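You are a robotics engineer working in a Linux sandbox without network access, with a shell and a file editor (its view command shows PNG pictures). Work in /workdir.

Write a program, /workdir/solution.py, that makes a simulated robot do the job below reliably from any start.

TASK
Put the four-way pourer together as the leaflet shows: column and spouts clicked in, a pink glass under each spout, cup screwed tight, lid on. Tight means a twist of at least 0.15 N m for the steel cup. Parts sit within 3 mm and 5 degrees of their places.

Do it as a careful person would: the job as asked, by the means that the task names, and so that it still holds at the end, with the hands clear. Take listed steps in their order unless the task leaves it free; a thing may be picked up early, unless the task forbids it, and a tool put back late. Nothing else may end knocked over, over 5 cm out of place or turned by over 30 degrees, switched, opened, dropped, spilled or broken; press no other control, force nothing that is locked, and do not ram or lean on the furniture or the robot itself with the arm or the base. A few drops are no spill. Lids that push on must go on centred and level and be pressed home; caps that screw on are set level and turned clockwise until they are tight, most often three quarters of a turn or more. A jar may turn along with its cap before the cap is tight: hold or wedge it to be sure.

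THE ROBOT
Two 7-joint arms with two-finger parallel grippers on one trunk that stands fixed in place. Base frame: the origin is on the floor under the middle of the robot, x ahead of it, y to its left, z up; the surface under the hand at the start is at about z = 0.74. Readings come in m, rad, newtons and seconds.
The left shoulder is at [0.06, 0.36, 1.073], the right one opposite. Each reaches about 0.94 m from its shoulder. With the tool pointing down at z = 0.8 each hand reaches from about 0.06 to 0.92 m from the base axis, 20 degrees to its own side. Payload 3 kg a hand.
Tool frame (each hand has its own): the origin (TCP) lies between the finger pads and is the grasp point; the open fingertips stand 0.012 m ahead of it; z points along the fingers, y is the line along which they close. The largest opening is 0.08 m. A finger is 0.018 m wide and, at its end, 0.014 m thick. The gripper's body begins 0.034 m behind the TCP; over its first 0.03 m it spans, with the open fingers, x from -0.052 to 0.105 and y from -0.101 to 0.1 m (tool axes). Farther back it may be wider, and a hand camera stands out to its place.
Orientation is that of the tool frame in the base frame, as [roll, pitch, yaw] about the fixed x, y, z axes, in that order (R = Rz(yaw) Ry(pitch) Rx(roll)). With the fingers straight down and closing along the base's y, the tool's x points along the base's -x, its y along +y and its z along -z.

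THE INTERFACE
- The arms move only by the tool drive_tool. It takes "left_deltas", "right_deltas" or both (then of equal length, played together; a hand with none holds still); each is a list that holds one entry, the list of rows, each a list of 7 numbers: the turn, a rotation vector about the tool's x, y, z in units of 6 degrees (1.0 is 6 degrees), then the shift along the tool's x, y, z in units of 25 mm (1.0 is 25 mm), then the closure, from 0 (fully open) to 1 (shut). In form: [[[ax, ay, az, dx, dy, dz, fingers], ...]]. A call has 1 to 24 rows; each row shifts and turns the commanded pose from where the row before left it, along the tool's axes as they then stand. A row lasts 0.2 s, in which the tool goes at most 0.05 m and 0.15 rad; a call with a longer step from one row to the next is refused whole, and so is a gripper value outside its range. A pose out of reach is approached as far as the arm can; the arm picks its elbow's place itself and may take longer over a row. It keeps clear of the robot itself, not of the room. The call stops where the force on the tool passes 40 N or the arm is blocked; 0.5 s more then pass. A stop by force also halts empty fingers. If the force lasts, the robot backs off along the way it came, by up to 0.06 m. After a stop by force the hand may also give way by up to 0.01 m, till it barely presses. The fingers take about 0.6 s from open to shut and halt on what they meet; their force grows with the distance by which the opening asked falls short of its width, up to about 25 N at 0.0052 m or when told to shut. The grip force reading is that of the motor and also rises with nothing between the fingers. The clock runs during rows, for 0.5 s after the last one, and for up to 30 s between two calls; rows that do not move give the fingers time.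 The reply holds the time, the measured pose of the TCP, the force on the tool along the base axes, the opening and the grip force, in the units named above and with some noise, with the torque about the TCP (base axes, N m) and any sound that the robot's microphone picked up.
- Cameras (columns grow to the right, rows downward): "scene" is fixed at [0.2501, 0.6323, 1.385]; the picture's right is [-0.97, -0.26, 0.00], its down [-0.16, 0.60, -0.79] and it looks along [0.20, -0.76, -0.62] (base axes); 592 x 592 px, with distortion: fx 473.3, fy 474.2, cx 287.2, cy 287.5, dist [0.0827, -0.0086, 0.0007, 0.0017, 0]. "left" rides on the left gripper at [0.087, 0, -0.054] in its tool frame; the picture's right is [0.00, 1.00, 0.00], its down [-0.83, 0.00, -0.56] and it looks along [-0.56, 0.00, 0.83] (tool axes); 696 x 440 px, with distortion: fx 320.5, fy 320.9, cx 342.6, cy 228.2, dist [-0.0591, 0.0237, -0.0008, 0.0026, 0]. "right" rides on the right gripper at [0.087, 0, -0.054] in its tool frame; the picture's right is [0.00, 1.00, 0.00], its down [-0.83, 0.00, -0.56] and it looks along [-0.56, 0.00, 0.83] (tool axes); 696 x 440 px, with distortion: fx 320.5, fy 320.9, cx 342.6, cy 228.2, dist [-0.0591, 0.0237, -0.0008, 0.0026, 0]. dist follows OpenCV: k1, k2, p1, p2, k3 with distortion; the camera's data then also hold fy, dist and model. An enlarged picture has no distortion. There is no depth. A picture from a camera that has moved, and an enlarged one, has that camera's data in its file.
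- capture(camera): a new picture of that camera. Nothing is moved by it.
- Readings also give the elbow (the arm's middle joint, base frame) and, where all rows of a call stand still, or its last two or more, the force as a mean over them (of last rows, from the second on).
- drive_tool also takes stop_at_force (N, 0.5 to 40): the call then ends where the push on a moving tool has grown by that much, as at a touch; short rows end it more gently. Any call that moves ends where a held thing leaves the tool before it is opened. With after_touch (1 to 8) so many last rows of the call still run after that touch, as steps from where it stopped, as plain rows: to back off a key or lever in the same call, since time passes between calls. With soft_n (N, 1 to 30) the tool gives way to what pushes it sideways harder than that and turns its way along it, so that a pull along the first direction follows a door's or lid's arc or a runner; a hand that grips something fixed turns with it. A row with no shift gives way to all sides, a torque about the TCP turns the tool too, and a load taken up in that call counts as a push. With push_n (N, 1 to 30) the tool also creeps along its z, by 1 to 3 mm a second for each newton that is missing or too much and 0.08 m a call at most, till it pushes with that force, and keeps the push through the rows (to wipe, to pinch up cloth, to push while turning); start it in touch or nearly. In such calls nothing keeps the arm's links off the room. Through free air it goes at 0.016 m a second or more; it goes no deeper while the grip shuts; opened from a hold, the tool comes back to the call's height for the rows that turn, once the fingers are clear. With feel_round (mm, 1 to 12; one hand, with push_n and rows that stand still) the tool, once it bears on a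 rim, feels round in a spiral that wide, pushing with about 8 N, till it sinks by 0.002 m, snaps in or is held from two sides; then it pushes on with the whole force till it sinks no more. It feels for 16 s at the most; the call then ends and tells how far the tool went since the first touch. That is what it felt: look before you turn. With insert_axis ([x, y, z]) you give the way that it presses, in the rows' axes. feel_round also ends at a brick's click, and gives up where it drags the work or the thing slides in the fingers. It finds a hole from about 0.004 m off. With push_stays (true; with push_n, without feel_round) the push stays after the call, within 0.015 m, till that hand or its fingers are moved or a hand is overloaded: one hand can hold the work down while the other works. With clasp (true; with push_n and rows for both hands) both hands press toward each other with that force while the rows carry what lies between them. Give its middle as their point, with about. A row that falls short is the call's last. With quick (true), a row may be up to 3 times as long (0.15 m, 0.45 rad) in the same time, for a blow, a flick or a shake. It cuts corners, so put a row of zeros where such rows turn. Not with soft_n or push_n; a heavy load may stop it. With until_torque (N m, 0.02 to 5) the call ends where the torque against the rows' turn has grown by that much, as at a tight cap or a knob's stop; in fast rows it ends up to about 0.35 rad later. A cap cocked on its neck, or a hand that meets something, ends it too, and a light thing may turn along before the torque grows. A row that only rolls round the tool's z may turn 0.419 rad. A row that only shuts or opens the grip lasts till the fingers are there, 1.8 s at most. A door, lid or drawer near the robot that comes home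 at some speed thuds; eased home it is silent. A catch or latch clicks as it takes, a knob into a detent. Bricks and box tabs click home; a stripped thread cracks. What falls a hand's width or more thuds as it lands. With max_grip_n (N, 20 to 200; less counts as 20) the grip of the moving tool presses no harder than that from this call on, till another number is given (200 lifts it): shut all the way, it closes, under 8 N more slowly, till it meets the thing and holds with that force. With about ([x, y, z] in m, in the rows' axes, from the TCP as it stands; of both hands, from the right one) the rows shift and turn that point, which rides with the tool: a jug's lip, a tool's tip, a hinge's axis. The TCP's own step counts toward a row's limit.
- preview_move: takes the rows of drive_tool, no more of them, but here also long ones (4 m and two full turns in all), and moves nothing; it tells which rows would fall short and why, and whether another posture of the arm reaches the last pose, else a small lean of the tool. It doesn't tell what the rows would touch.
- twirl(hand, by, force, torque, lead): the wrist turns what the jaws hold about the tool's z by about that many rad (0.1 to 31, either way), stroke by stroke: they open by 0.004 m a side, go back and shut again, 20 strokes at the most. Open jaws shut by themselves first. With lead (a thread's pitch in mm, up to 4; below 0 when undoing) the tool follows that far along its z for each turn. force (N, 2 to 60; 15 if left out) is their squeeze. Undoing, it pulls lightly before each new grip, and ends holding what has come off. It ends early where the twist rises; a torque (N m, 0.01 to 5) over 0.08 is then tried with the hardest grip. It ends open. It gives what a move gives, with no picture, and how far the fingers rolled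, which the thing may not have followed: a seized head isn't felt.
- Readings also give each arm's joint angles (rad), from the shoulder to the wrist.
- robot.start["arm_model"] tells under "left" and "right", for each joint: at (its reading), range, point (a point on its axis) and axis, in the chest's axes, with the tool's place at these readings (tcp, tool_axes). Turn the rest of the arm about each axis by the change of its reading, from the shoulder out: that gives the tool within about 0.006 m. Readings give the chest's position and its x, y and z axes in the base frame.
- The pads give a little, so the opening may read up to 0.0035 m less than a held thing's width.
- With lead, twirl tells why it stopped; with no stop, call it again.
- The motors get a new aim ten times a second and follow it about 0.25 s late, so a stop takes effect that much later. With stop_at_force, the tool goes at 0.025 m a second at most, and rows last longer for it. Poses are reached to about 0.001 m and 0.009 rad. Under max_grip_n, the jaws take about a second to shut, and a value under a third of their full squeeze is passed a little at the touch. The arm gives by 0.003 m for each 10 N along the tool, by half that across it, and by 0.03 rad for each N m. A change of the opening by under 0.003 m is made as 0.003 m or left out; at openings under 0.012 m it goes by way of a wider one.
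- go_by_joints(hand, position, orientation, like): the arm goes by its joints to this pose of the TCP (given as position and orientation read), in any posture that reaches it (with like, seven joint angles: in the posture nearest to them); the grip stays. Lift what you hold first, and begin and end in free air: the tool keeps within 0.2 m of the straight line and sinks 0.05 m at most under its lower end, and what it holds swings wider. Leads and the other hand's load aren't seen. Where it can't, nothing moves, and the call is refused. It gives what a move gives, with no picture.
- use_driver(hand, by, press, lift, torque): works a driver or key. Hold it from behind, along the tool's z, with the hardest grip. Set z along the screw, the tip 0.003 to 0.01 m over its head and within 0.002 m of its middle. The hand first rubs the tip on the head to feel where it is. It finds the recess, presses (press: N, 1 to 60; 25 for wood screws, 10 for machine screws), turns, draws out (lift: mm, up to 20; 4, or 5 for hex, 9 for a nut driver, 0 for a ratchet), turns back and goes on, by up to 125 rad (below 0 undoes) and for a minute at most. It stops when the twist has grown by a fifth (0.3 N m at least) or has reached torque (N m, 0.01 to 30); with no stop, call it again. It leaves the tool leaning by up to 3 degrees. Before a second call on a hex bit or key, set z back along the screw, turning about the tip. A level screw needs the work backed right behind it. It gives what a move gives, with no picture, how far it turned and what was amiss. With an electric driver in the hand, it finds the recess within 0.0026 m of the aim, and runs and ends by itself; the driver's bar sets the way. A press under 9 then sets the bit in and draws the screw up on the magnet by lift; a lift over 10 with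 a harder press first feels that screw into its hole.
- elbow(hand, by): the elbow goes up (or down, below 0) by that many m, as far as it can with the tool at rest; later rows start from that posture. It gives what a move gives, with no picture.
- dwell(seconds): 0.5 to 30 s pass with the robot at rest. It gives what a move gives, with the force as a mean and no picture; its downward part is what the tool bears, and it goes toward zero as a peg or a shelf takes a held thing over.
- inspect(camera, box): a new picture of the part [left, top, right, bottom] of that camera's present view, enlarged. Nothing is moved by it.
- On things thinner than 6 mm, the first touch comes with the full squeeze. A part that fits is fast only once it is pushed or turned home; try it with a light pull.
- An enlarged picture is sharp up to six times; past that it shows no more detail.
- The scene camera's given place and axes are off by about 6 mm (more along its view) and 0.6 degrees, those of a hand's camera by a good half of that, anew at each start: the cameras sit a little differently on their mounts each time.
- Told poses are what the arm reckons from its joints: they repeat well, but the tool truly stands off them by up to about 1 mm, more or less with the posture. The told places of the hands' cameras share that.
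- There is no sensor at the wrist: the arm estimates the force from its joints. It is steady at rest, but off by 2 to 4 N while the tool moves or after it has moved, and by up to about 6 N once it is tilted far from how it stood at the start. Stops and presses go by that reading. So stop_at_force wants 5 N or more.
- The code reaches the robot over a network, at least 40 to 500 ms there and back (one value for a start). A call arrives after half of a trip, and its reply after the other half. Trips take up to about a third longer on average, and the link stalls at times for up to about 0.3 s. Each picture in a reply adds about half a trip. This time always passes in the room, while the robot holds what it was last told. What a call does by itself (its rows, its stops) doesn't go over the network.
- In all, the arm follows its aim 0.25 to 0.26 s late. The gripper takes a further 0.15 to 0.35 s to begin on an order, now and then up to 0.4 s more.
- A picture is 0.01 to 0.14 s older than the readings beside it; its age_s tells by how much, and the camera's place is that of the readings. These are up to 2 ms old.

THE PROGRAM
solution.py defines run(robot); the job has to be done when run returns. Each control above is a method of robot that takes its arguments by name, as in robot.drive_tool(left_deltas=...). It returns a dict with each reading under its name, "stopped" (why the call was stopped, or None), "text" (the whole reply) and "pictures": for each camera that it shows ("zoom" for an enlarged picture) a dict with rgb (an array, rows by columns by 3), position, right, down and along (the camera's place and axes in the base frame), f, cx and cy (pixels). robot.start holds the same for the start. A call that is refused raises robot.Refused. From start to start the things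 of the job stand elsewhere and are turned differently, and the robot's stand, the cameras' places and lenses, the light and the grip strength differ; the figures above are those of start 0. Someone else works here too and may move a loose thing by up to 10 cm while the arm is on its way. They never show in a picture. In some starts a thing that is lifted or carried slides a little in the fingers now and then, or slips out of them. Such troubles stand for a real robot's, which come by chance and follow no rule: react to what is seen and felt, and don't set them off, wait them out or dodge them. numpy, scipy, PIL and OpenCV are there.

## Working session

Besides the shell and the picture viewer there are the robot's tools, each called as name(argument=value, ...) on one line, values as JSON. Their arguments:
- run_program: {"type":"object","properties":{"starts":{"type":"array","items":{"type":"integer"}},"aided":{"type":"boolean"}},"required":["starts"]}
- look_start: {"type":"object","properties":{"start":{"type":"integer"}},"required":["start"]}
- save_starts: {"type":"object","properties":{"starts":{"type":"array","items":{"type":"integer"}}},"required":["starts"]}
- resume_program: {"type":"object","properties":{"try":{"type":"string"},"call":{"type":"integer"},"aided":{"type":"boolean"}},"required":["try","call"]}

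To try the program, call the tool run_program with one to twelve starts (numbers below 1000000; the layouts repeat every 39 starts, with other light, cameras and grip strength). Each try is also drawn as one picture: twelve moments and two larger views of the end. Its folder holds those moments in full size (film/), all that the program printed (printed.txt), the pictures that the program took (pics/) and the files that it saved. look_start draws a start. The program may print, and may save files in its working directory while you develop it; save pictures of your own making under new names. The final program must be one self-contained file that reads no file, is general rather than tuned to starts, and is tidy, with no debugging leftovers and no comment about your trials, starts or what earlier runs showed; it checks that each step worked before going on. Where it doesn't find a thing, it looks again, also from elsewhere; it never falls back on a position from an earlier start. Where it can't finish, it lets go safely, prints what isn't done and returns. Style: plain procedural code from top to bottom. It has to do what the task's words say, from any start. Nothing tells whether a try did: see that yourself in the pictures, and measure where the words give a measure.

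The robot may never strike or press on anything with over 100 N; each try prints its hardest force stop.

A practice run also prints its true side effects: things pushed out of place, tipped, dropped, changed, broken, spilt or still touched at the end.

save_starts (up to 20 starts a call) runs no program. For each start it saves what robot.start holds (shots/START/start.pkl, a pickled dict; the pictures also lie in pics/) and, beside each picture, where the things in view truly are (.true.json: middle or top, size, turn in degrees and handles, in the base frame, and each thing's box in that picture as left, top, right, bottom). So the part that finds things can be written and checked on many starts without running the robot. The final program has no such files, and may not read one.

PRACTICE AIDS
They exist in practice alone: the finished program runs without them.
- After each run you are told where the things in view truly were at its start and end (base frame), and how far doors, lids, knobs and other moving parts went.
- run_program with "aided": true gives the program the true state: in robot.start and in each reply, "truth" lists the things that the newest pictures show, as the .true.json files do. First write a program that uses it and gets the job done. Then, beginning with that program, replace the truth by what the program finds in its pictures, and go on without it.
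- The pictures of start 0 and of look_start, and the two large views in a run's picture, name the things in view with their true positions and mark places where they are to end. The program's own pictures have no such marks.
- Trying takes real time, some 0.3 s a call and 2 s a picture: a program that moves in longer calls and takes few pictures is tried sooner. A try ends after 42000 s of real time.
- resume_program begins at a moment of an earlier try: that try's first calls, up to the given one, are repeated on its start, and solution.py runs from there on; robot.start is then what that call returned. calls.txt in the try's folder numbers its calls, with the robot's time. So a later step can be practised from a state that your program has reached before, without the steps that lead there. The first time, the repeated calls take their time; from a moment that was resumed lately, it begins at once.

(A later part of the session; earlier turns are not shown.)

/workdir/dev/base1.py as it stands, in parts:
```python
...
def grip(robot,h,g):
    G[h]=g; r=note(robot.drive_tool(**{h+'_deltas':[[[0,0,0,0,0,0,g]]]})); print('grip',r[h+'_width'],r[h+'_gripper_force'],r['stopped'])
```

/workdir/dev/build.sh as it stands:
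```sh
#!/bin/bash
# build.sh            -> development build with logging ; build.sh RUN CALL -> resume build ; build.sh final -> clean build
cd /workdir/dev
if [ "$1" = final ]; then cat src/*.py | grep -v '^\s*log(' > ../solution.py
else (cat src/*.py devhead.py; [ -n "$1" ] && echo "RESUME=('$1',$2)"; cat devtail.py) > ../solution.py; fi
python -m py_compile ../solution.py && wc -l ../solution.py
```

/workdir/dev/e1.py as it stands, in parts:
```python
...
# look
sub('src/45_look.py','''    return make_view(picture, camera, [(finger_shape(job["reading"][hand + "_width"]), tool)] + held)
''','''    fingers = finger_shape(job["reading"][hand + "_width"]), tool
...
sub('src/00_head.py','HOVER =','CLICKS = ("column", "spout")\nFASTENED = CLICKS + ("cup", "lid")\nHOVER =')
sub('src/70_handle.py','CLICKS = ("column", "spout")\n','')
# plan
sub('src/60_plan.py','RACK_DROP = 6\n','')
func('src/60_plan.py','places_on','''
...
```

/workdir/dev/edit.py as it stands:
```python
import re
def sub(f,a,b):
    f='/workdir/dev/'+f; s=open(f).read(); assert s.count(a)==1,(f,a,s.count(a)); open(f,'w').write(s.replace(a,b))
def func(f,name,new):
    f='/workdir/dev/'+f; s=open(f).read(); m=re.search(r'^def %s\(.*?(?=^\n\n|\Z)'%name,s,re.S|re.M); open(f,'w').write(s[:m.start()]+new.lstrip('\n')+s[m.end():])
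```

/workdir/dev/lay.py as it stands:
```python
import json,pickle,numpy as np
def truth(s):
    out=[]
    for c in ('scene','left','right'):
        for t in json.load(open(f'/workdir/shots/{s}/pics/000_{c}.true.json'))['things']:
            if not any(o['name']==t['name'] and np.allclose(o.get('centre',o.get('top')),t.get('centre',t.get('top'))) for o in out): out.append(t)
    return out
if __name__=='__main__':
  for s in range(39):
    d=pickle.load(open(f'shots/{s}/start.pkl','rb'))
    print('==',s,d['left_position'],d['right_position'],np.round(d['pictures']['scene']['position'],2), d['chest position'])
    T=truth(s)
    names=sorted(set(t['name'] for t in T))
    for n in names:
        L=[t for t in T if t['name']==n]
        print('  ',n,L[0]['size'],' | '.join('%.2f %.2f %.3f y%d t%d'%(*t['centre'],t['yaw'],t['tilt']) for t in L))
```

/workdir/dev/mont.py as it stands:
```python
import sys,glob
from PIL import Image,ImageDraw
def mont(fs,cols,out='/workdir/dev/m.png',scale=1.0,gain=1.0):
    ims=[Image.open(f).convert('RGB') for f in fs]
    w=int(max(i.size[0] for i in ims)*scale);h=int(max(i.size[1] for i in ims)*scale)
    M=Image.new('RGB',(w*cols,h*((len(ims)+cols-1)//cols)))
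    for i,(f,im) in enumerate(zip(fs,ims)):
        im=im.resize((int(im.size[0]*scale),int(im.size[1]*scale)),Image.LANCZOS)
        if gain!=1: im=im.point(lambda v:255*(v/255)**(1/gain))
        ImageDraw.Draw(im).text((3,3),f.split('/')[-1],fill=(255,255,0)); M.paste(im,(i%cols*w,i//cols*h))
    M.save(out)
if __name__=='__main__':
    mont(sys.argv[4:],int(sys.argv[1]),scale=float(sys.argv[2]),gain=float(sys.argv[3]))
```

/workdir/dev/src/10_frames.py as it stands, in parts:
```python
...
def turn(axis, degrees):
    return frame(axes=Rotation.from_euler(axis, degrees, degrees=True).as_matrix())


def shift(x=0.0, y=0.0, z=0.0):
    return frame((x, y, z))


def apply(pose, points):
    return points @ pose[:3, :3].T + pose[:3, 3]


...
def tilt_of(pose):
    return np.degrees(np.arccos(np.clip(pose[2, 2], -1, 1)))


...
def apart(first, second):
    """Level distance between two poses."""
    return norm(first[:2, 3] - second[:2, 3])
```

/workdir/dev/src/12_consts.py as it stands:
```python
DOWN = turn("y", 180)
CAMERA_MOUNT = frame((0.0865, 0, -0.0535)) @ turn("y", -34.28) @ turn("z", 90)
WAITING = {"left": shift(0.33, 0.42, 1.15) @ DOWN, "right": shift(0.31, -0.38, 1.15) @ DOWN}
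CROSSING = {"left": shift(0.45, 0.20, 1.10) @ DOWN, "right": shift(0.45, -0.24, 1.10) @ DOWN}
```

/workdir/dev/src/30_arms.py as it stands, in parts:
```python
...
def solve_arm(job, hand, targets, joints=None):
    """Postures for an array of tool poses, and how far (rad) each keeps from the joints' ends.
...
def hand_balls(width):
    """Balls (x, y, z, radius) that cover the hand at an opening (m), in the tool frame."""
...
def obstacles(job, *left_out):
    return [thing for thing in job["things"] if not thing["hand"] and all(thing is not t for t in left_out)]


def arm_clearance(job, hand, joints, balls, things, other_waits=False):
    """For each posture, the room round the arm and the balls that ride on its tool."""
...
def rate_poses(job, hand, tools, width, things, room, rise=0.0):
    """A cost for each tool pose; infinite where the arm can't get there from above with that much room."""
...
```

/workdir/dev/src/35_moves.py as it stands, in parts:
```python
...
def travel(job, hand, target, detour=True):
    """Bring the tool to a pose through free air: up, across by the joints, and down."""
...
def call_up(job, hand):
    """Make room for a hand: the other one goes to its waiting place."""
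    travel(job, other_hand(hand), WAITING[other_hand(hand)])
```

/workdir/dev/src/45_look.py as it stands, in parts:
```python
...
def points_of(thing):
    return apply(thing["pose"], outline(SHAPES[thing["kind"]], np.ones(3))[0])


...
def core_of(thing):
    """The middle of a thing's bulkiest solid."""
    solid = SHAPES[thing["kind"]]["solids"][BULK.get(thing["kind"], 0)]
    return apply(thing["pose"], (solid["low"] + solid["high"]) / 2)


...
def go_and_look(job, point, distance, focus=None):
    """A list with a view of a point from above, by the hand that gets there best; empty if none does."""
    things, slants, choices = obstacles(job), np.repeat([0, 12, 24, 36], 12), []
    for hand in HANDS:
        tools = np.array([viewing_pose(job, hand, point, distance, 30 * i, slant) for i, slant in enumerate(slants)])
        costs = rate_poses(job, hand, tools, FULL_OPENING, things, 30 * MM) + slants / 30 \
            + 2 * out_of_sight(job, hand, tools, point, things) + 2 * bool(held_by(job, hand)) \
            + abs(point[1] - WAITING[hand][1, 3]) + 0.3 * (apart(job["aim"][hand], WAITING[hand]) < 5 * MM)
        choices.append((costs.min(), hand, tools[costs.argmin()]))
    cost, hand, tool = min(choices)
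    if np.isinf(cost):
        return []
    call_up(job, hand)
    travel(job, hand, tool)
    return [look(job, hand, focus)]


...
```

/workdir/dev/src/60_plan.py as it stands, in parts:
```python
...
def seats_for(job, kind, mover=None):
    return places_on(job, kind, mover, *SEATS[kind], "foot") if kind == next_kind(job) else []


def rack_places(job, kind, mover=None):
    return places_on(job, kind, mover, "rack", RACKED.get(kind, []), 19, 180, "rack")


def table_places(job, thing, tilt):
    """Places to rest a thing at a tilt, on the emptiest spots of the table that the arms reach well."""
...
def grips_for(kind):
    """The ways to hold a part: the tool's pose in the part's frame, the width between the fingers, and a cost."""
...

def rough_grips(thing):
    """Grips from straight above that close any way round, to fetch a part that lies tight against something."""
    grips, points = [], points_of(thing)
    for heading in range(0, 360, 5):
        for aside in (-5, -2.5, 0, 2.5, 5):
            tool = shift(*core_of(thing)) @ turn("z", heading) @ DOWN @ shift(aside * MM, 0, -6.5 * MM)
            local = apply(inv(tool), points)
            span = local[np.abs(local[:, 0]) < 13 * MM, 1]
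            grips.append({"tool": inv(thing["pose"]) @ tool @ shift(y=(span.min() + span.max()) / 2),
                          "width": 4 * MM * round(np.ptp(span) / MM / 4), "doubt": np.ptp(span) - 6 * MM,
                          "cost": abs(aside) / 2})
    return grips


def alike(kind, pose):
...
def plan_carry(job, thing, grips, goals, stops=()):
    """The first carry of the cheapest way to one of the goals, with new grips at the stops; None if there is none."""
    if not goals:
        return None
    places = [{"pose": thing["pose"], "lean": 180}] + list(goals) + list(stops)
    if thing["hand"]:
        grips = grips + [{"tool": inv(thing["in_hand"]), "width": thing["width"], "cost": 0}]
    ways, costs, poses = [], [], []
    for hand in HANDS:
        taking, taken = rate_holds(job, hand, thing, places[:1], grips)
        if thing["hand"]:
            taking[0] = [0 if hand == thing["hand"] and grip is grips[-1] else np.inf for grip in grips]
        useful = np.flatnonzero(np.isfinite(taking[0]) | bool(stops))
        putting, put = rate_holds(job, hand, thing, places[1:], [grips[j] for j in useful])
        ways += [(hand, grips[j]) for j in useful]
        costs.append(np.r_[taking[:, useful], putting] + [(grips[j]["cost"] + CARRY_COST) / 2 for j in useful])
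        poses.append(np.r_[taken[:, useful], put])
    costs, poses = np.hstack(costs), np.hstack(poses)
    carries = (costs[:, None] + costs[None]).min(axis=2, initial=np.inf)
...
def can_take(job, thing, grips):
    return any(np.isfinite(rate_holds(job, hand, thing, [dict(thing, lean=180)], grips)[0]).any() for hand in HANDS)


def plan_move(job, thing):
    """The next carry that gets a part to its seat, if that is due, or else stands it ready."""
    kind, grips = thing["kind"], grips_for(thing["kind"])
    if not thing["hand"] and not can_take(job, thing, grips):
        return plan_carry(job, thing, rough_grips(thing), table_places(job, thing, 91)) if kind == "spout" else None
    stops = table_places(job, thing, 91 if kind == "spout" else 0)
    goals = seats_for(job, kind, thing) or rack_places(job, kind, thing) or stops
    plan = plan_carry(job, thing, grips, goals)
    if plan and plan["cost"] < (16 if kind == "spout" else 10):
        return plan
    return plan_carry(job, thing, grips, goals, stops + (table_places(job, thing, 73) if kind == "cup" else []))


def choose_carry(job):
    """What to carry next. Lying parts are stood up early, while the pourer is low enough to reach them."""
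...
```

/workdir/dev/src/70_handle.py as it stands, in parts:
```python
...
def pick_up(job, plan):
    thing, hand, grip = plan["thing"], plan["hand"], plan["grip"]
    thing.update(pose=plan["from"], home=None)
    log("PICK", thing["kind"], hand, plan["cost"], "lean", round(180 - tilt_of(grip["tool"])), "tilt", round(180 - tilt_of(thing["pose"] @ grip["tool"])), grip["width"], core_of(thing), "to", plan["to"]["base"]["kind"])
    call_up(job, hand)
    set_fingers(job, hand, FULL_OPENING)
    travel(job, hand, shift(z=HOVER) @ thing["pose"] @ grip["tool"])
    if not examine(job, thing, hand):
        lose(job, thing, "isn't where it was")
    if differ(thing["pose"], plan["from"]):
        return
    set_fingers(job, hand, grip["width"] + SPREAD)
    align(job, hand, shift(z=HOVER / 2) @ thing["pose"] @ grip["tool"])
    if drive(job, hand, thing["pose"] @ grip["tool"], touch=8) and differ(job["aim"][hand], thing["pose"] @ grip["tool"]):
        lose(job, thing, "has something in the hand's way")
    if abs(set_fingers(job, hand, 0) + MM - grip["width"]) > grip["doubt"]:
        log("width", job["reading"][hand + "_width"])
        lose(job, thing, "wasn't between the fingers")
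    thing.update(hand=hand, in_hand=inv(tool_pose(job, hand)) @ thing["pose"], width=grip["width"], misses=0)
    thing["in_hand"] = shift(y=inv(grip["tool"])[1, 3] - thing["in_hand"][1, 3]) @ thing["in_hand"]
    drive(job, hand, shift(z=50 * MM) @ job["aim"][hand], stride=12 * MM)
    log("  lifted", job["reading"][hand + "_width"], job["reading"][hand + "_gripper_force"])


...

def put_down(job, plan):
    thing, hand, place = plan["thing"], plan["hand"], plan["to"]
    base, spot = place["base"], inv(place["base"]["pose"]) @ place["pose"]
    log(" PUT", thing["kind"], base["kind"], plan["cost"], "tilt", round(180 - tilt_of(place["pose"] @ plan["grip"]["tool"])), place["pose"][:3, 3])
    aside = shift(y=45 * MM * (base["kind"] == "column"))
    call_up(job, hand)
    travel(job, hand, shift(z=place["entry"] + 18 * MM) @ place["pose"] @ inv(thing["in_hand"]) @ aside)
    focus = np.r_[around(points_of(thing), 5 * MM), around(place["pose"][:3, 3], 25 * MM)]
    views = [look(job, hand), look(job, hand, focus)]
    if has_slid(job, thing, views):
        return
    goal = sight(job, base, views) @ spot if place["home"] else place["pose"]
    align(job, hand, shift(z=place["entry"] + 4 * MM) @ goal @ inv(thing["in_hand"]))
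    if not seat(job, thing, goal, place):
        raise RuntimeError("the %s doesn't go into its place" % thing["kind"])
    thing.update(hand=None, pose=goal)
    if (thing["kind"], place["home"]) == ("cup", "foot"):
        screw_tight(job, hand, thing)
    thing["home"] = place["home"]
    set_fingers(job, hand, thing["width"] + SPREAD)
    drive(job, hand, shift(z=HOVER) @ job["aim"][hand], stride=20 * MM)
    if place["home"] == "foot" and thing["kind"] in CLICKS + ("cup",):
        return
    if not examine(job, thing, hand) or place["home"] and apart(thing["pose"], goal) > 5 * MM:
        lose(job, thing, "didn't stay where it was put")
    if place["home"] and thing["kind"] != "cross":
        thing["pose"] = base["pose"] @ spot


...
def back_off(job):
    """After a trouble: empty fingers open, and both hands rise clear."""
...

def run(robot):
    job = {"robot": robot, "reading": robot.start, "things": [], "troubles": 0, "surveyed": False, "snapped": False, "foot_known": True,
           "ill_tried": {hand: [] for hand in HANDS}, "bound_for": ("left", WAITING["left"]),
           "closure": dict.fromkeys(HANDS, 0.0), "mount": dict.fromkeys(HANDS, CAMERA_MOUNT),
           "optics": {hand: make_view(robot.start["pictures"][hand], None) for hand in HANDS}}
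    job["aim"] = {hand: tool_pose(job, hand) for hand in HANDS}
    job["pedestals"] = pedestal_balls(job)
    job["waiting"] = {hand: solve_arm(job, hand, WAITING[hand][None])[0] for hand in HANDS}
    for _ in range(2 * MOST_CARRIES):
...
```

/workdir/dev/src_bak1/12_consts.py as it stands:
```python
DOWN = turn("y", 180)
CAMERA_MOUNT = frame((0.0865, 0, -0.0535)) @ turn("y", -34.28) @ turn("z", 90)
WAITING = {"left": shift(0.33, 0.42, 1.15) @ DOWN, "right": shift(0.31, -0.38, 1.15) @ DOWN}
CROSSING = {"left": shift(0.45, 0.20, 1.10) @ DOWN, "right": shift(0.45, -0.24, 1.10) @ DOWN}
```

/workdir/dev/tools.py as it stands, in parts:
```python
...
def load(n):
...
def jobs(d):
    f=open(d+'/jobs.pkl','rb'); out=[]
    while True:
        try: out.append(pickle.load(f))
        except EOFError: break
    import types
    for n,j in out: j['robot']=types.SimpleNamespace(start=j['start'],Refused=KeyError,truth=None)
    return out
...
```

View /workdir/dev/m.png

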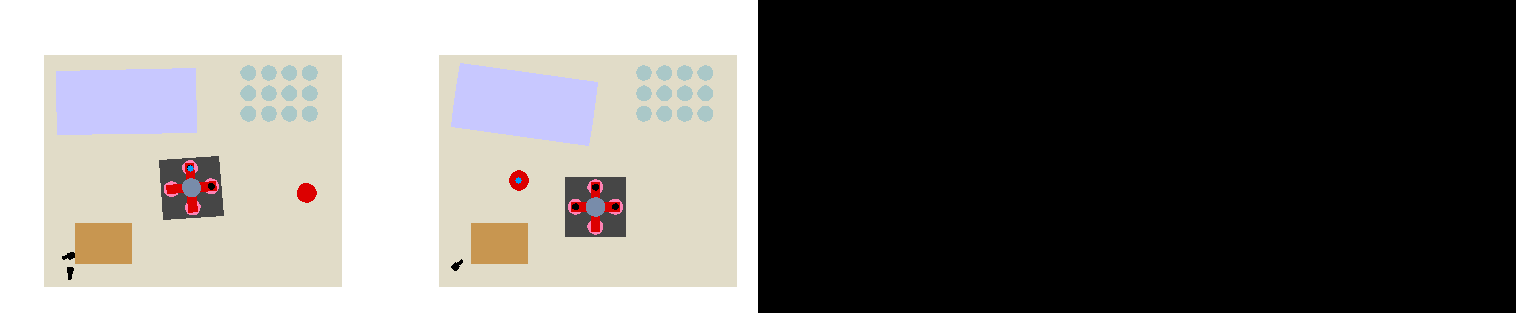

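```bash
cd /workdir/dev; export OMP_NUM_THREADS=1; cat > e2.py <<'E'
from edit import *
func('src/60_plan.py','rough_grips','''
def rough_grips(thing):
    """Grips from above that close any way round, to fetch a part that lies in a tight spot."""
    grips, points = [], points_of(thing)
    for heading in range(0, 360, 5):
        for aside, lean in ((0, 0), (-2.5, 0), (2.5, 0), (-5, 0), (5, 0), (0, -20), (0, 20)):
            tool = shift(*core_of(thing)) @ turn("z", heading) @ shift(aside * MM, 0, 7 * MM) @ turn("y", lean) @ DOWN
            local = apply(inv(tool), points)
            span = local[np.abs(local[:, 0]) < 13 * MM, 1]
            grips.append({"tool": inv(thing["pose"]) @ tool @ shift(y=(span.min() + span.max()) / 2),
                          "width": 4 * MM * round(np.ptp(span) / MM / 4), "doubt": np.ptp(span) - 6 * MM,
                          "cost": abs(aside) / 2 + abs(lean) / 10})
    return grips
''')
func('src/60_plan.py','plan_move','''
def plan_move(job, thing):
    """The next carry that gets a part to its seat, if that is due, or else stands it ready."""
    kind, grips, plan = thing["kind"], grips_for(thing["kind"]), None
    stops = table_places(job, thing, 91 if kind == "spout" else 0)
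    goals = seats_for(job, kind, thing) or rack_places(job, kind, thing) or stops
    if thing["hand"] or can_take(job, thing, grips):
        plan = plan_carry(job, thing, grips, goals)
        if not plan or plan["cost"] > (16 if kind == "spout" else 10):
            plan = plan_carry(job, thing, grips, goals, stops + (table_places(job, thing, 73) if kind == "cup" else []))
    if not plan and kind == "spout" and not thing["hand"] and not thing["home"]:
        plan = plan_carry(job, thing, rough_grips(thing), stops)
    return plan
''')
sub('src/70_handle.py','width=grip["width"], misses=0)','width=grip["width"], origin=thing["pose"])')
sub('src/70_handle.py','''    for hand in HANDS:
        call_up(job, hand)
    print(''','''    retire(job)
    print(''')
sub('src/70_handle.py','''def run(robot):''','''def retire(job):
    """Put back what is still held, and draw both hands away."""
    for _ in range(3):
        try:
            back_off(job)
            for thing in [thing for thing in job["things"] if thing["hand"]]:
                place = {"pose": thing["origin"], "base": the(job, "table"), "entry": 20 * MM, "home": None}
                put_down(job, thing, place)
            if not any(thing["hand"] for thing in job["things"]):
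                for hand in sorted(HANDS, key=lambda hand: -apart(job["aim"][hand], WAITING[hand])):
                    travel(job, hand, WAITING[hand])
                return
        except (RuntimeError, job["robot"].Refused) as trouble:
            print("Trouble:", trouble)


def run(robot):''')
sub('src/70_handle.py','''def put_down(job, plan):
    thing, hand, place = plan["thing"], plan["hand"], plan["to"]
    base, spot = place["base"], inv(place["base"]["pose"]) @ place["pose"]
''','''def put_down(job, thing, place):
    hand, base, spot = thing["hand"], place["base"], inv(place["base"]["pose"]) @ place["pose"]
''')
sub('src/70_handle.py','plan["cost"], "tilt", round(180 - tilt_of(place["pose"] @ plan["grip"]["tool"]))','"tilt", round(180 - tilt_of(place["pose"] @ inv(thing["in_hand"])))')
sub('src/70_handle.py','put_down(job, plan)','put_down(job, plan["thing"], plan["to"])')
E
python e2.py; (python t20.py 0 "[8,32,0,2]" &  python t20.py 1 "[8,32,4,5]"; wait); ./build.sh
```

```text
8 44s 237 15 spL>ra17 Trouble: there is no way to carry the spout
Trouble: there is no way to carry the spout
Trouble: there is no way to carry the spout
Trouble: there is no way to carry the spout
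Trouble: there is no way to carry the spout
Trouble: there is no way to carry the spout
Not done: the spout and all after it.
8 44s 207 13  Trouble: there is no way to carry the spout
Trouble: there is no way to carry the spout
Trouble: there is no way to carry the spout
Trouble: there is no way to carry the spout
Trouble: there is no way to carry the spout
Trouble: there is no way to carry the spout
Not done: the spout and all after it.
32 30s 347 23 spL>ta12R spL>ta13R 
32 38s 349 23 spR>ta7R spR>ta26 spL>ta13R spR>ta26 spL>ta12R spR>ta39 spR>ra27 
4 20s 289 19  
0 31s 337 22 cuR>ta11 spR>ta8R spR>ta10R spR>ta9R 
5 29s 315 21 spR>ta7R cuR>ta10 
2 41s 302 20 spR>ta7R spL>ta7R 
1509 ../solution.py
```

```bash
cd /workdir/dev; export OMP_NUM_THREADS=1; python - <<'E'
exec(open('tools.py').read())
from lay import truth
n,j=jobs('/tmp/f0/start8')[-1]
print([t['centre'] for t in truth(8) if t['name']=='spout'], j['start']['chest position'], j['pedestals'][[0,3]])
for t in [t for t in j['things'] if t['kind']=='spout' and not t['home']]:
    T=np.array([t['pose']@g['tool'] for g in rough_grips(t)])
    for h in HANDS:
        q,sp=solve_arm(j,h,shift(z=HOVER)@T); q2,sp2=solve_arm(j,h,T,q); ok=np.minimum(sp,sp2)>.06
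        c=arm_clearance(j,h,q,hand_balls(.03)[-4:],obstacles(j,t),True)
        print(core_of(t),h,ok.sum(),(ok&(c>.01)).sum(),c[ok].max(initial=-1),np.isfinite(rate_poses(j,h,T,.03,obstacles(j,t),.0005,HOVER)).sum())
P=np.array([pickle.load(open(f,'rb'))['pictures']['scene']['position'] for f in glob.glob('/workdir/shots/*/start.pkl')]); print(P.min(0),P.max(0),len(P))
E
```

```text
[[0.272, 0.288, 0.749], [0.39, -0.034, 0.749], [0.323, 0.293, 0.749], [0.303, -0.059, 0.749]] [0.0002, -0.0, 1.0731] [[ 0.06  0.36  1.07  0.11]
 [ 0.06 -0.36  1.07  0.11]]
[0.28 0.29 0.75] left 0 0 -1.0 0
[0.28 0.29 0.75] right 462 130 0.03999999910593033 0
[0.33 0.28 0.75] left 71 63 0.03999999910593033 0
[0.33 0.28 0.75] right 461 422 0.03999999910593033 0
[-0.09 -0.3   1.09] [0.46 0.98 2.12] 39
```

```bash
cd /workdir/dev; export OMP_NUM_THREADS=1; python - <<'E'
import pickle,glob,numpy as np
from mont import mont
S={int(f.split('/')[-2]):pickle.load(open(f,'rb')) for f in glob.glob('/workdir/shots/*/start.pkl')}
o=sorted(S,key=lambda s:S[s]['pictures']['scene']['position'][1]); l=sorted(S,key=lambda s:-S[s]['left_position'][1])
print([(s,S[s]['pictures']['scene']['position']) for s in o[:3]],[(s,S[s]['left_position']) for s in l[:3]])
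mont([glob.glob(f'/workdir/shots/{s}/pics/*scene.png')[0] for s in o[:3]]+[glob.glob(f'/workdir/shots/{s}/pics/*left.png')[0] for s in l[:3]],3,scale=.65,gain=1.4)
E
```

```text
[(3, array([ 0.1185, -0.297 ,  2.1155])), (15, array([ 0.3834, -0.2868,  1.7913])), (16, array([ 0.3247, -0.2324,  1.8151]))] [(1, [0.433, 0.5529, 0.9949]), (33, [0.4815, 0.1985, 1.0106]), (9, [0.6669, 0.191, 1.0575])]
```

View /workdir/dev/m.png

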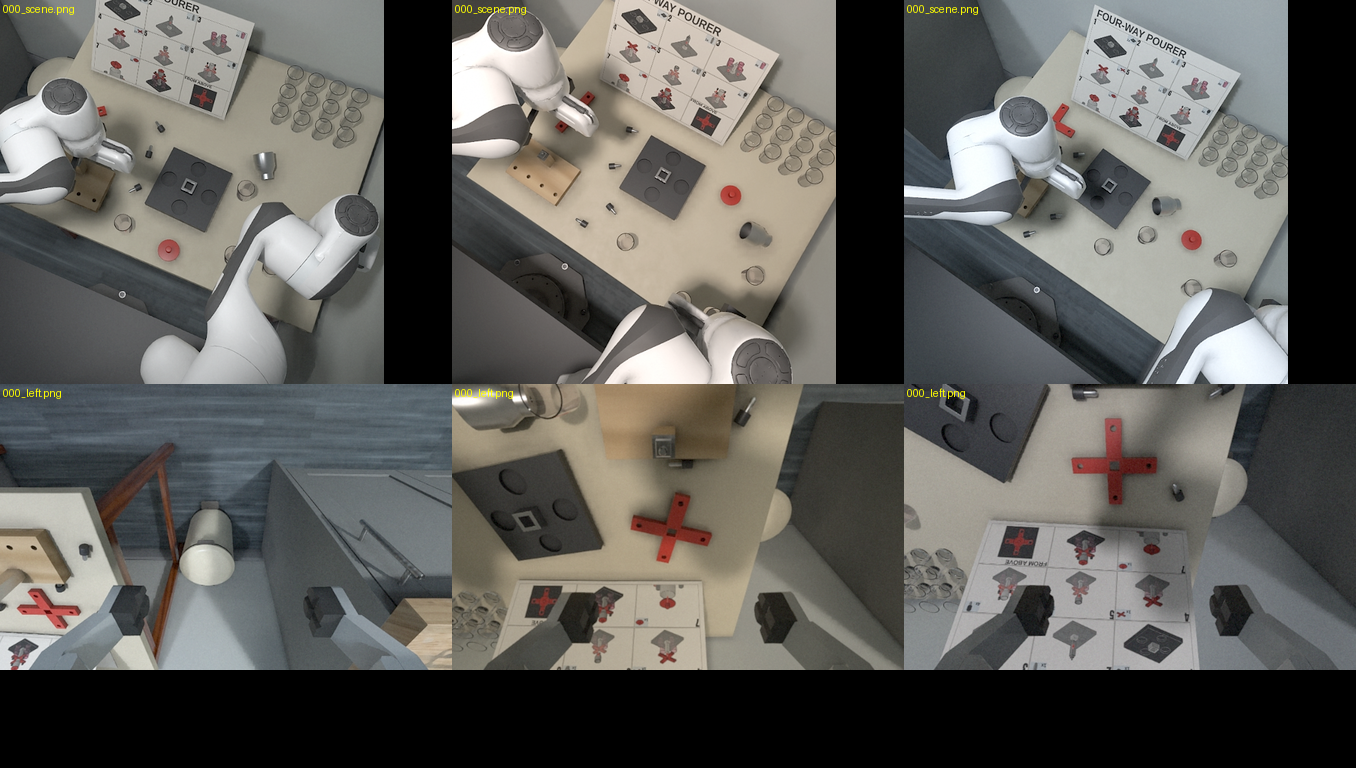

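```bash
cd /workdir/dev; export OMP_NUM_THREADS=1; python - <<'E'
from edit import *
sub('src/12_consts.py','shift(0.33, 0.42, 1.15) @ DOWN','shift(0.25, 0.58, 1.15) @ turn("z", 40) @ DOWN')
sub('src/45_look.py','abs(point[1] - WAITING[hand][1, 3])','abs(point[1] - CROSSING[hand][1, 3])')
E
(python t20.py 0 "[8,32,0]" &  python t20.py 1 "[8,32,5]"; wait); ./build.sh
```

```text
8 19s 272 18 spL>ra17 spR>ra18 
8 21s 300 20 spR>ta13R 
32 24s 332 22 spR>ta12R spR>ta28 spR>ra14 
32 30s 331 22 spR>ta7R spR>ta13R spR>ta26 spR>ta27 
0 31s 337 22 cuR>ta11 spR>ta8R spR>ta10R spR>ta9R 
5 28s 316 21 spR>ta7R cuR>ta10 
1509 ../solution.py
```

run_program(starts=[0,2,4,5], aided=true)

```text
start 0: the program ran to its end; ended at 1004 s after 573 calls; force stops 0; side effects: none; picture: runs/021_start0/film.png
truly, at the start (base frame, m): pourer foot middle [0.584, -0.07, 0.761], turned 15.0 degrees; red cross piece middle [0.607, 0.174, 0.746], turned -151.0 degrees; pink shot glass middle [0.326, -0.118, 0.772], turned -65.0 degrees; pink shot glass middle [0.386, -0.28, 0.772], turned -47.0 degrees; pink shot glass middle [0.47, -0.305, 0.772], turned 6.0 degrees; pink shot glass middle [0.336, -0.441, 0.772], turned -22.0 degrees; red lid middle [0.557, -0.433, 0.754], turned -83.0 degrees; square column middle [0.443, 0.086, 0.801], turned -90.0 degrees; spout middle [0.391, -0.04, 0.749], turned 118.0 degrees; spout middle [0.328, 0.033, 0.749], turned 118.0 degrees; spout middle [0.33, -0.194, 0.749], turned 174.0 degrees; spout middle [0.436, 0.186, 0.749], turned 92.0 degrees; steel cup middle [0.554, -0.294, 0.768], turned 119.0 degrees
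truly, at the end (base frame, m): pourer foot middle [0.584, -0.07, 0.761], turned 15.0 degrees; red cross piece middle [0.584, -0.07, 0.856], turned -165.0 degrees; pink shot glass middle [0.569, -0.013, 0.786], turned 40.0 degrees; pink shot glass middle [0.599, -0.126, 0.786], turned -145.0 degrees; pink shot glass middle [0.641, -0.054, 0.786], turned 21.0 degrees; pink shot glass middle [0.528, -0.085, 0.786], turned -165.0 degrees; red lid middle [0.584, -0.069, 0.938], turned 2.0 degrees; square column middle [0.584, -0.07, 0.818], turned -75.0 degrees; spout middle [0.642, -0.054, 0.861], turned -7.0 degrees; spout middle [0.6, -0.127, 0.861], turned 24.0 degrees; spout middle [0.526, -0.086, 0.861], turned -61.0 degrees; spout middle [0.568, -0.012, 0.861], turned -174.0 degrees; steel cup middle [0.584, -0.07, 0.897], turned 2.0 degrees
Trouble: the cup slipped out of the fingers
The pourer is complete.

start 2: the program ran to its end; ended at 975 s after 482 calls; force stops 0; side effects: none; picture: runs/021_start2/film.png
truly, at the start (base frame, m): pourer foot middle [0.591, -0.078, 0.761], turned -88.0 degrees; red cross piece middle [0.62, 0.28, 0.746], turned -81.0 degrees; pink shot glass middle [0.442, -0.046, 0.772], turned -167.0 degrees; pink shot glass middle [0.414, -0.356, 0.772], turned -42.0 degrees; pink shot glass middle [0.593, -0.445, 0.772], turned -128.0 degrees; pink shot glass middle [0.531, -0.367, 0.772], turned 92.0 degrees; red lid middle [0.721, -0.265, 0.754], turned 20.0 degrees; square column middle [0.493, 0.186, 0.801], turned -90.0 degrees; spout middle [0.469, 0.331, 0.749], turned 62.0 degrees; spout middle [0.615, 0.126, 0.749], turned -158.0 degrees; spout middle [0.349, -0.151, 0.749], turned 154.0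 degrees; spout middle [0.407, 0.031, 0.749], turned -165.0 degrees; steel cup middle [0.585, -0.268, 0.768], turned 175.0 degrees; pourer leaflet middle [0.84, 0.061, 0.873], turned -85.0 degrees
truly, at the end (base frame, m): pourer foot middle [0.591, -0.077, 0.761], turned -88.0 degrees; red cross piece middle [0.591, -0.078, 0.856], turned -88.0 degrees; pink shot glass middle [0.589, -0.016, 0.786], turned -76.0 degrees; pink shot glass middle [0.593, -0.139, 0.786], turned -86.0 degrees; pink shot glass middle [0.652, -0.075, 0.786], turned -15.0 degrees; pink shot glass middle [0.533, -0.08, 0.786], turned -42.0 degrees; red lid middle [0.591, -0.077, 0.938], turned 47.0 degrees; square column middle [0.591, -0.077, 0.818], turned -88.0 degrees; spout middle [0.593, -0.138, 0.861], turned -79.0 degrees; spout middle [0.588, -0.018, 0.861], turned 83.0 degrees; spout middle [0.531, -0.08, 0.861], turned -94.0 degrees; spout middle [0.651, -0.075, 0.861], turned 62.0 degrees; steel cup middle [0.591, -0.077, 0.897], turned -165.0 degrees
The pourer is complete.

start 4: the program ran to its end; ended at 917 s after 476 calls; force stops 0; side effects: none; picture: runs/021_start4/film.png
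truly, at the start (base frame, m): pourer foot middle [0.45, -0.146, 0.761], turned 152.0 degrees; red cross piece middle [0.643, 0.095, 0.746], turned -96.0 degrees; pink shot glass middle [0.371, -0.366, 0.772], turned 166.0 degrees; pink shot glass middle [0.313, -0.471, 0.772], turned 81.0 degrees; pink shot glass middle [0.551, -0.453, 0.772], turned 179.0 degrees; pink shot glass middle [0.504, -0.355, 0.772], turned -51.0 degrees; red lid middle [0.711, -0.319, 0.754], turned 2.0 degrees; square column middle [0.443, 0.136, 0.801], turned -90.0 degrees; spout middle [0.311, 0.019, 0.749], turned -147.0 degrees; spout middle [0.53, 0.21, 0.749], turned -123.0 degrees; spout middle [0.376, 0.008, 0.749], turned 85.0 degrees; spout middle [0.614, -0.06, 0.749], turned 47.0 degrees; steel cup middle [0.618, -0.29, 0.768], turned -87.0 degrees; pourer leaflet middle [0.857, 0.007, 0.873], turned -94.0 degrees
truly, at the end (base frame, m): pourer foot middle [0.45, -0.146, 0.761], turned 152.0 degrees; red cross piece middle [0.45, -0.146, 0.856], turned -117.0 degrees; pink shot glass middle [0.422, -0.199, 0.786], turned 48.0 degrees; pink shot glass middle [0.478, -0.093, 0.786], turned 97.0 degrees; pink shot glass middle [0.396, -0.119, 0.786], turned 40.0 degrees; pink shot glass middle [0.503, -0.174, 0.786], turned -55.0 degrees; red lid middle [0.449, -0.146, 0.938], turned 26.0 degrees; square column middle [0.45, -0.146, 0.818], turned -117.0 degrees; spout middle [0.397, -0.118, 0.861], turned 166.0 degrees; spout middle [0.478, -0.092, 0.861], turned -86.0 degrees; spout middle [0.503, -0.173, 0.861], turned 50.0 degrees; spout middle [0.423, -0.199, 0.861], turned 74.0 degrees; steel cup middle [0.45, -0.146, 0.897], turned -80.0 degrees
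Trouble: the glass isn't where it was
The pourer is complete.

start 5: the program ran to its end; ended at 965 s after 561 calls; force stops 0; side effects: none; picture: runs/021_start5/film.png
truly, at the start (base frame, m): pourer foot middle [0.395, -0.122, 0.761], turned 176.0 degrees; red cross piece middle [0.572, 0.171, 0.746], turned 58.0 degrees; pink shot glass middle [0.39, 0.015, 0.772], turned -90.0 degrees; pink shot glass middle [0.34, -0.285, 0.772], turned -32.0 degrees; pink shot glass middle [0.609, -0.405, 0.772], turned -4.0 degrees; pink shot glass middle [0.646, -0.238, 0.772], turned -105.0 degrees; red lid middle [0.442, -0.387, 0.754], turned 113.0 degrees; square column middle [0.443, 0.186, 0.801], turned -90.0 degrees; spout middle [0.301, 0.168, 0.749], turned 88.0 degrees; spout middle [0.536, -0.038, 0.749], turned -147.0 degrees; spout middle [0.444, 0.325, 0.749], turned 100.0 degrees; spout middle [0.348, 0.073, 0.749], turned -67.0 degrees; steel cup middle [0.609, -0.133, 0.768], turned -88.0 degrees; pourer leaflet middle [0.824, 0.118, 0.873], turned -79.0 degrees; shot glass middle [0.803, -0.254, 0.772], turned 90.0 degrees
truly, at the end (base frame, m): pourer foot middle [0.395, -0.122, 0.761], turned 176.0 degrees; red cross piece middle [0.395, -0.122, 0.856], turned -4.0 degrees; pink shot glass middle [0.456, -0.128, 0.786], turned -27.0 degrees; pink shot glass middle [0.4, -0.062, 0.786], turned 30.0 degrees; pink shot glass middle [0.392, -0.181, 0.786], turned -53.0 degrees; pink shot glass middle [0.334, -0.118, 0.786], turned 69.0 degrees; red lid middle [0.395, -0.122, 0.938], turned 158.0 degrees; square column middle [0.395, -0.122, 0.818], turned -95.0 degrees; spout middle [0.335, -0.118, 0.861], turned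 117.0 degrees; spout middle [0.39, -0.182, 0.861], turned 9.0 degrees; spout middle [0.455, -0.127, 0.861], turned -86.0 degrees; spout middle [0.399, -0.062, 0.861], turned -63.0 degrees; steel cup middle [0.395, -0.122, 0.897], turned -146.0 degrees
The pourer is complete.
```

View /workdir/runs/021_start0/film.png

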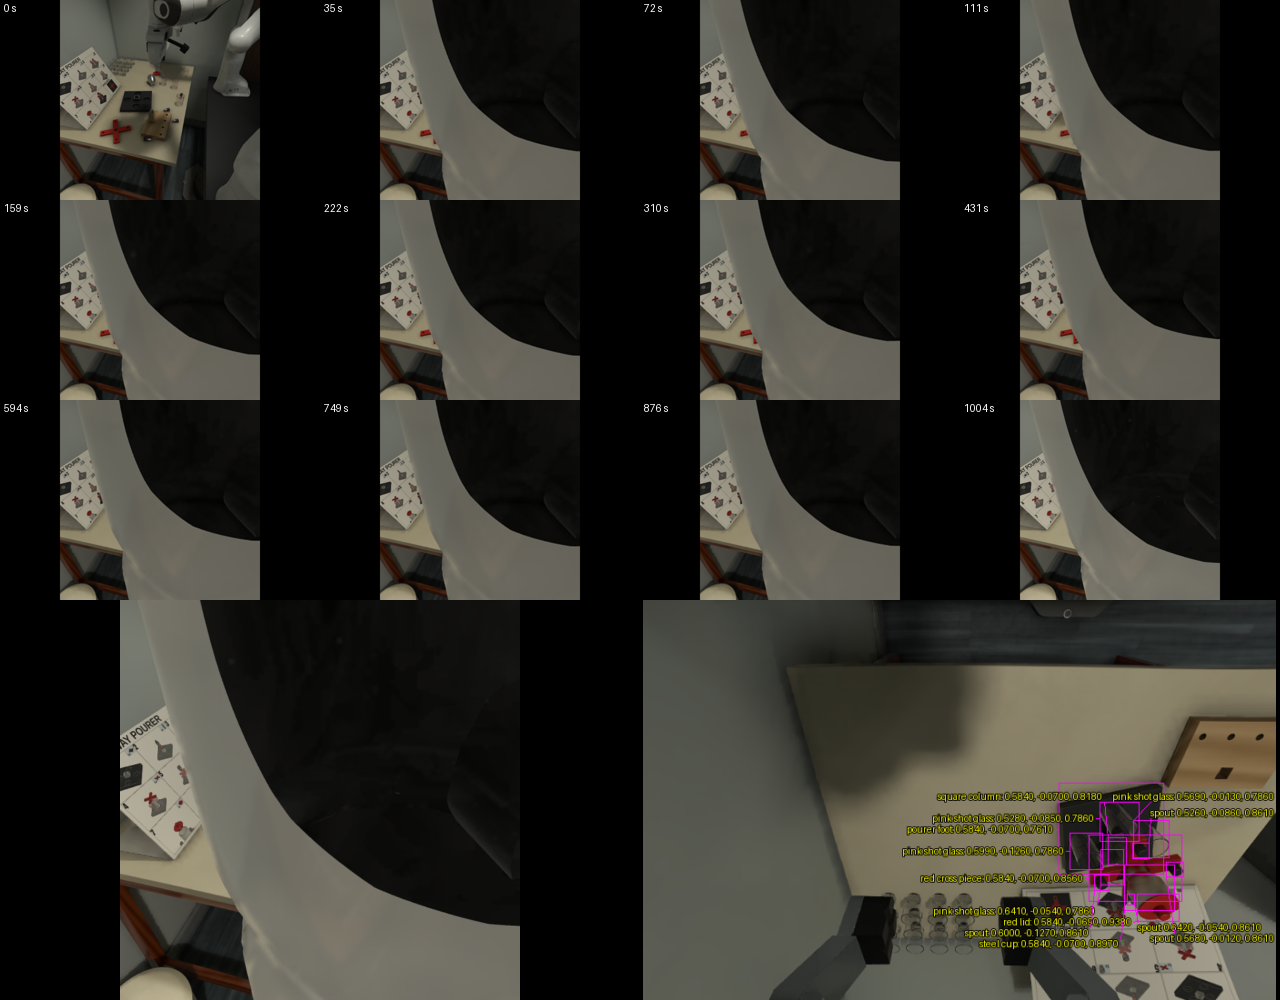

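```bash
cd /workdir/dev; cp -r src src_ok1; ./L 021 'TROUBLE|heard|twirl|felt|pressed|refus|detour|PUT (lid|cup cr|cross)' 200 | grep -v 'heard: snap$'
```

```text
== 021_start0
[98 154] pressed [0.01 -0.25 0.02 0.76 0.21 0.32] True
[346 542] PUT cross column tilt 0 [0.58 -0.07 0.85]
[365 571] PUT cup cross tilt 0 [0.58 -0.07 0.86]
[366 572] > go_by_joints heard: thud | stopped: the held thing left the tool
[366 572] TROUBLE the cup slipped out of the fingers
[431 677] PUT cup cross tilt 0 [0.58 -0.07 0.86]
[439 749] > twirl fingers rolled: 20.001 | strokes: 7
[440 784] > twirl fingers rolled: 5.009 | strokes: 4 | stopped: the twist at the wrist rose to the torque asked for
[467 825] pressed [1.22 0.2 -0.55 -0.04 0.34 0.36] True
[492 862] pressed [0.8 -1.58 0.54 0.1 -0.01 0.62] True
[514 896] pressed [-0.46 1.63 -0.35 -0.27 -0.22 0.71] True
[537 939] pressed [-1.09 -0.59 -0.18 0.15 0.29 0.83] True
[549 958] PUT lid cup tilt 0 [0.58 -0.07 0.92]
[558 978] felt [-0.22 0.62 -0.47 0.06 0.16 3.43] [-1.2, -0.9, 0.5]
[566 996] pressed [1.2 -0.03 0.43 0.06 0.82 -2.96] False
== 021_start2
[91 173] pressed [-0.08 0.18 0.05 -0.08 -0.31 -0.31] True
[147 274] refused it found no way there; nothing moved
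[147 274] detour
[239 445] felt [1.02 0.1 -0.16 -0.37 6.88 0.15] [-0.2, -1.1, 1.1]
[312 560] PUT cross column tilt 0 [0.59 -0.08 0.85]
[333 592] PUT cup cross tilt 0 [0.59 -0.08 0.86]
[342 670] > twirl fingers rolled: 20.001 | strokes: 7
[343 707] > twirl fingers rolled: 4.712 | strokes: 4 | stopped: the twist at the wrist rose to the torque asked for
[368 754] pressed [0.87 -0.82 -0.18 -0.08 -1.04 0.17] True
[390 791] felt [-0.02 0.46 0.14 1.08 -0.12 2.37] [1.4, -1.7, 1.1]
[396 805] pressed [0.08 0.64 0.12 0.77 -0.36 0.98] True
[418 844] felt [0.24 -0.3 0.43 -1.32 -1.37 2.76] [-1.6, -2.0, 0.9]
[422 854] pressed [0.18 -1.28 0.41 -1.2 -1. 1.48] True
[445 897] pressed [-0.93 -0.21 -0.29 -0.17 1.11 0.82] True
[457 918] PUT lid cup tilt 0 [0.59 -0.08 0.92]
[467 947] felt [-0.15 -0.25 1.52 -0.32 0.2 0.6] [0.6, -2.0, -0.2]
[475 965] pressed [1.3 -1.47 1.8 0.92 0.77 -0.69] False
== 021_start4
[87 152] pressed [-0.02 -0.03 0.09 0.31 0.35 0.45] True
[212 360] TROUBLE the glass isn't where it was
[310 515] PUT cross column tilt 0 [0.45 -0.14 0.85]
[334 546] PUT cup cross tilt 0 [0.45 -0.15 0.86]
[344 575] felt [0.06 0.3 -0.75 -0.05 0.74 6.91] [-0.3, -1.3, -3.2]
[345 639] > twirl fingers rolled: 17.977 | strokes: 7
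[346 686] > twirl fingers rolled: 7.243 | strokes: 5 | stopped: the twist at the wrist rose to the torque asked for
[372 729] pressed [0.22 0.56 0.26 0.43 -0.14 1.14] True
[395 768] pressed [-0.81 0.03 -0.12 -0.02 0.8 0.16] True
[419 810] pressed [-0.25 -0.9 0.23 1.73 -0.13 -0.32] True
[443 849] pressed [1.16 -0.51 0.14 0.44 0.93 0.21] True
[454 866] PUT lid cup tilt 0 [0.45 -0.14 0.93]
[462 892] felt [0.03 0.25 3.04 -0.17 0.21 -0.63] [-0.3, 1.0, 0.8]
[470 909] pressed [0.13 0.89 1.61 0.04 0.44 -3.83] False
== 021_start5
[88 142] pressed [0.31 0.12 -0.17 -0.46 0.66 0.86] True
[409 611] PUT cross column tilt 0 [0.39 -0.12 0.85]
[427 634] PUT cup cross tilt 0 [0.39 -0.12 0.86]
[434 708] > twirl fingers rolled: 17.279 | strokes: 7
[435 756] > twirl fingers rolled: 7.697 | strokes: 5 | stopped: the twist at the wrist rose to the torque asked for
[458 793] pressed [0.05 0.66 -0.28 0.05 -0.25 0.58] True
[478 824] pressed [0.65 -0.16 -0.12 0.09 0.1 0.17] True
[502 865] pressed [0.04 -0.17 0.14 -0.52 0.6 0.07] True
[525 905] pressed [-0.03 -0.37 0.03 -0.09 0.28 0.78] True
[537 922] PUT lid cup tilt 0 [0.4 -0.12 0.92]
[546 941] felt [0.18 -0.39 1.26 -0.28 -0.07 1.23] [0.8, 0.6, -1.7]
[554 958] pressed [1.56 -1.85 1.54 1.07 0.87 -1.64] False
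```

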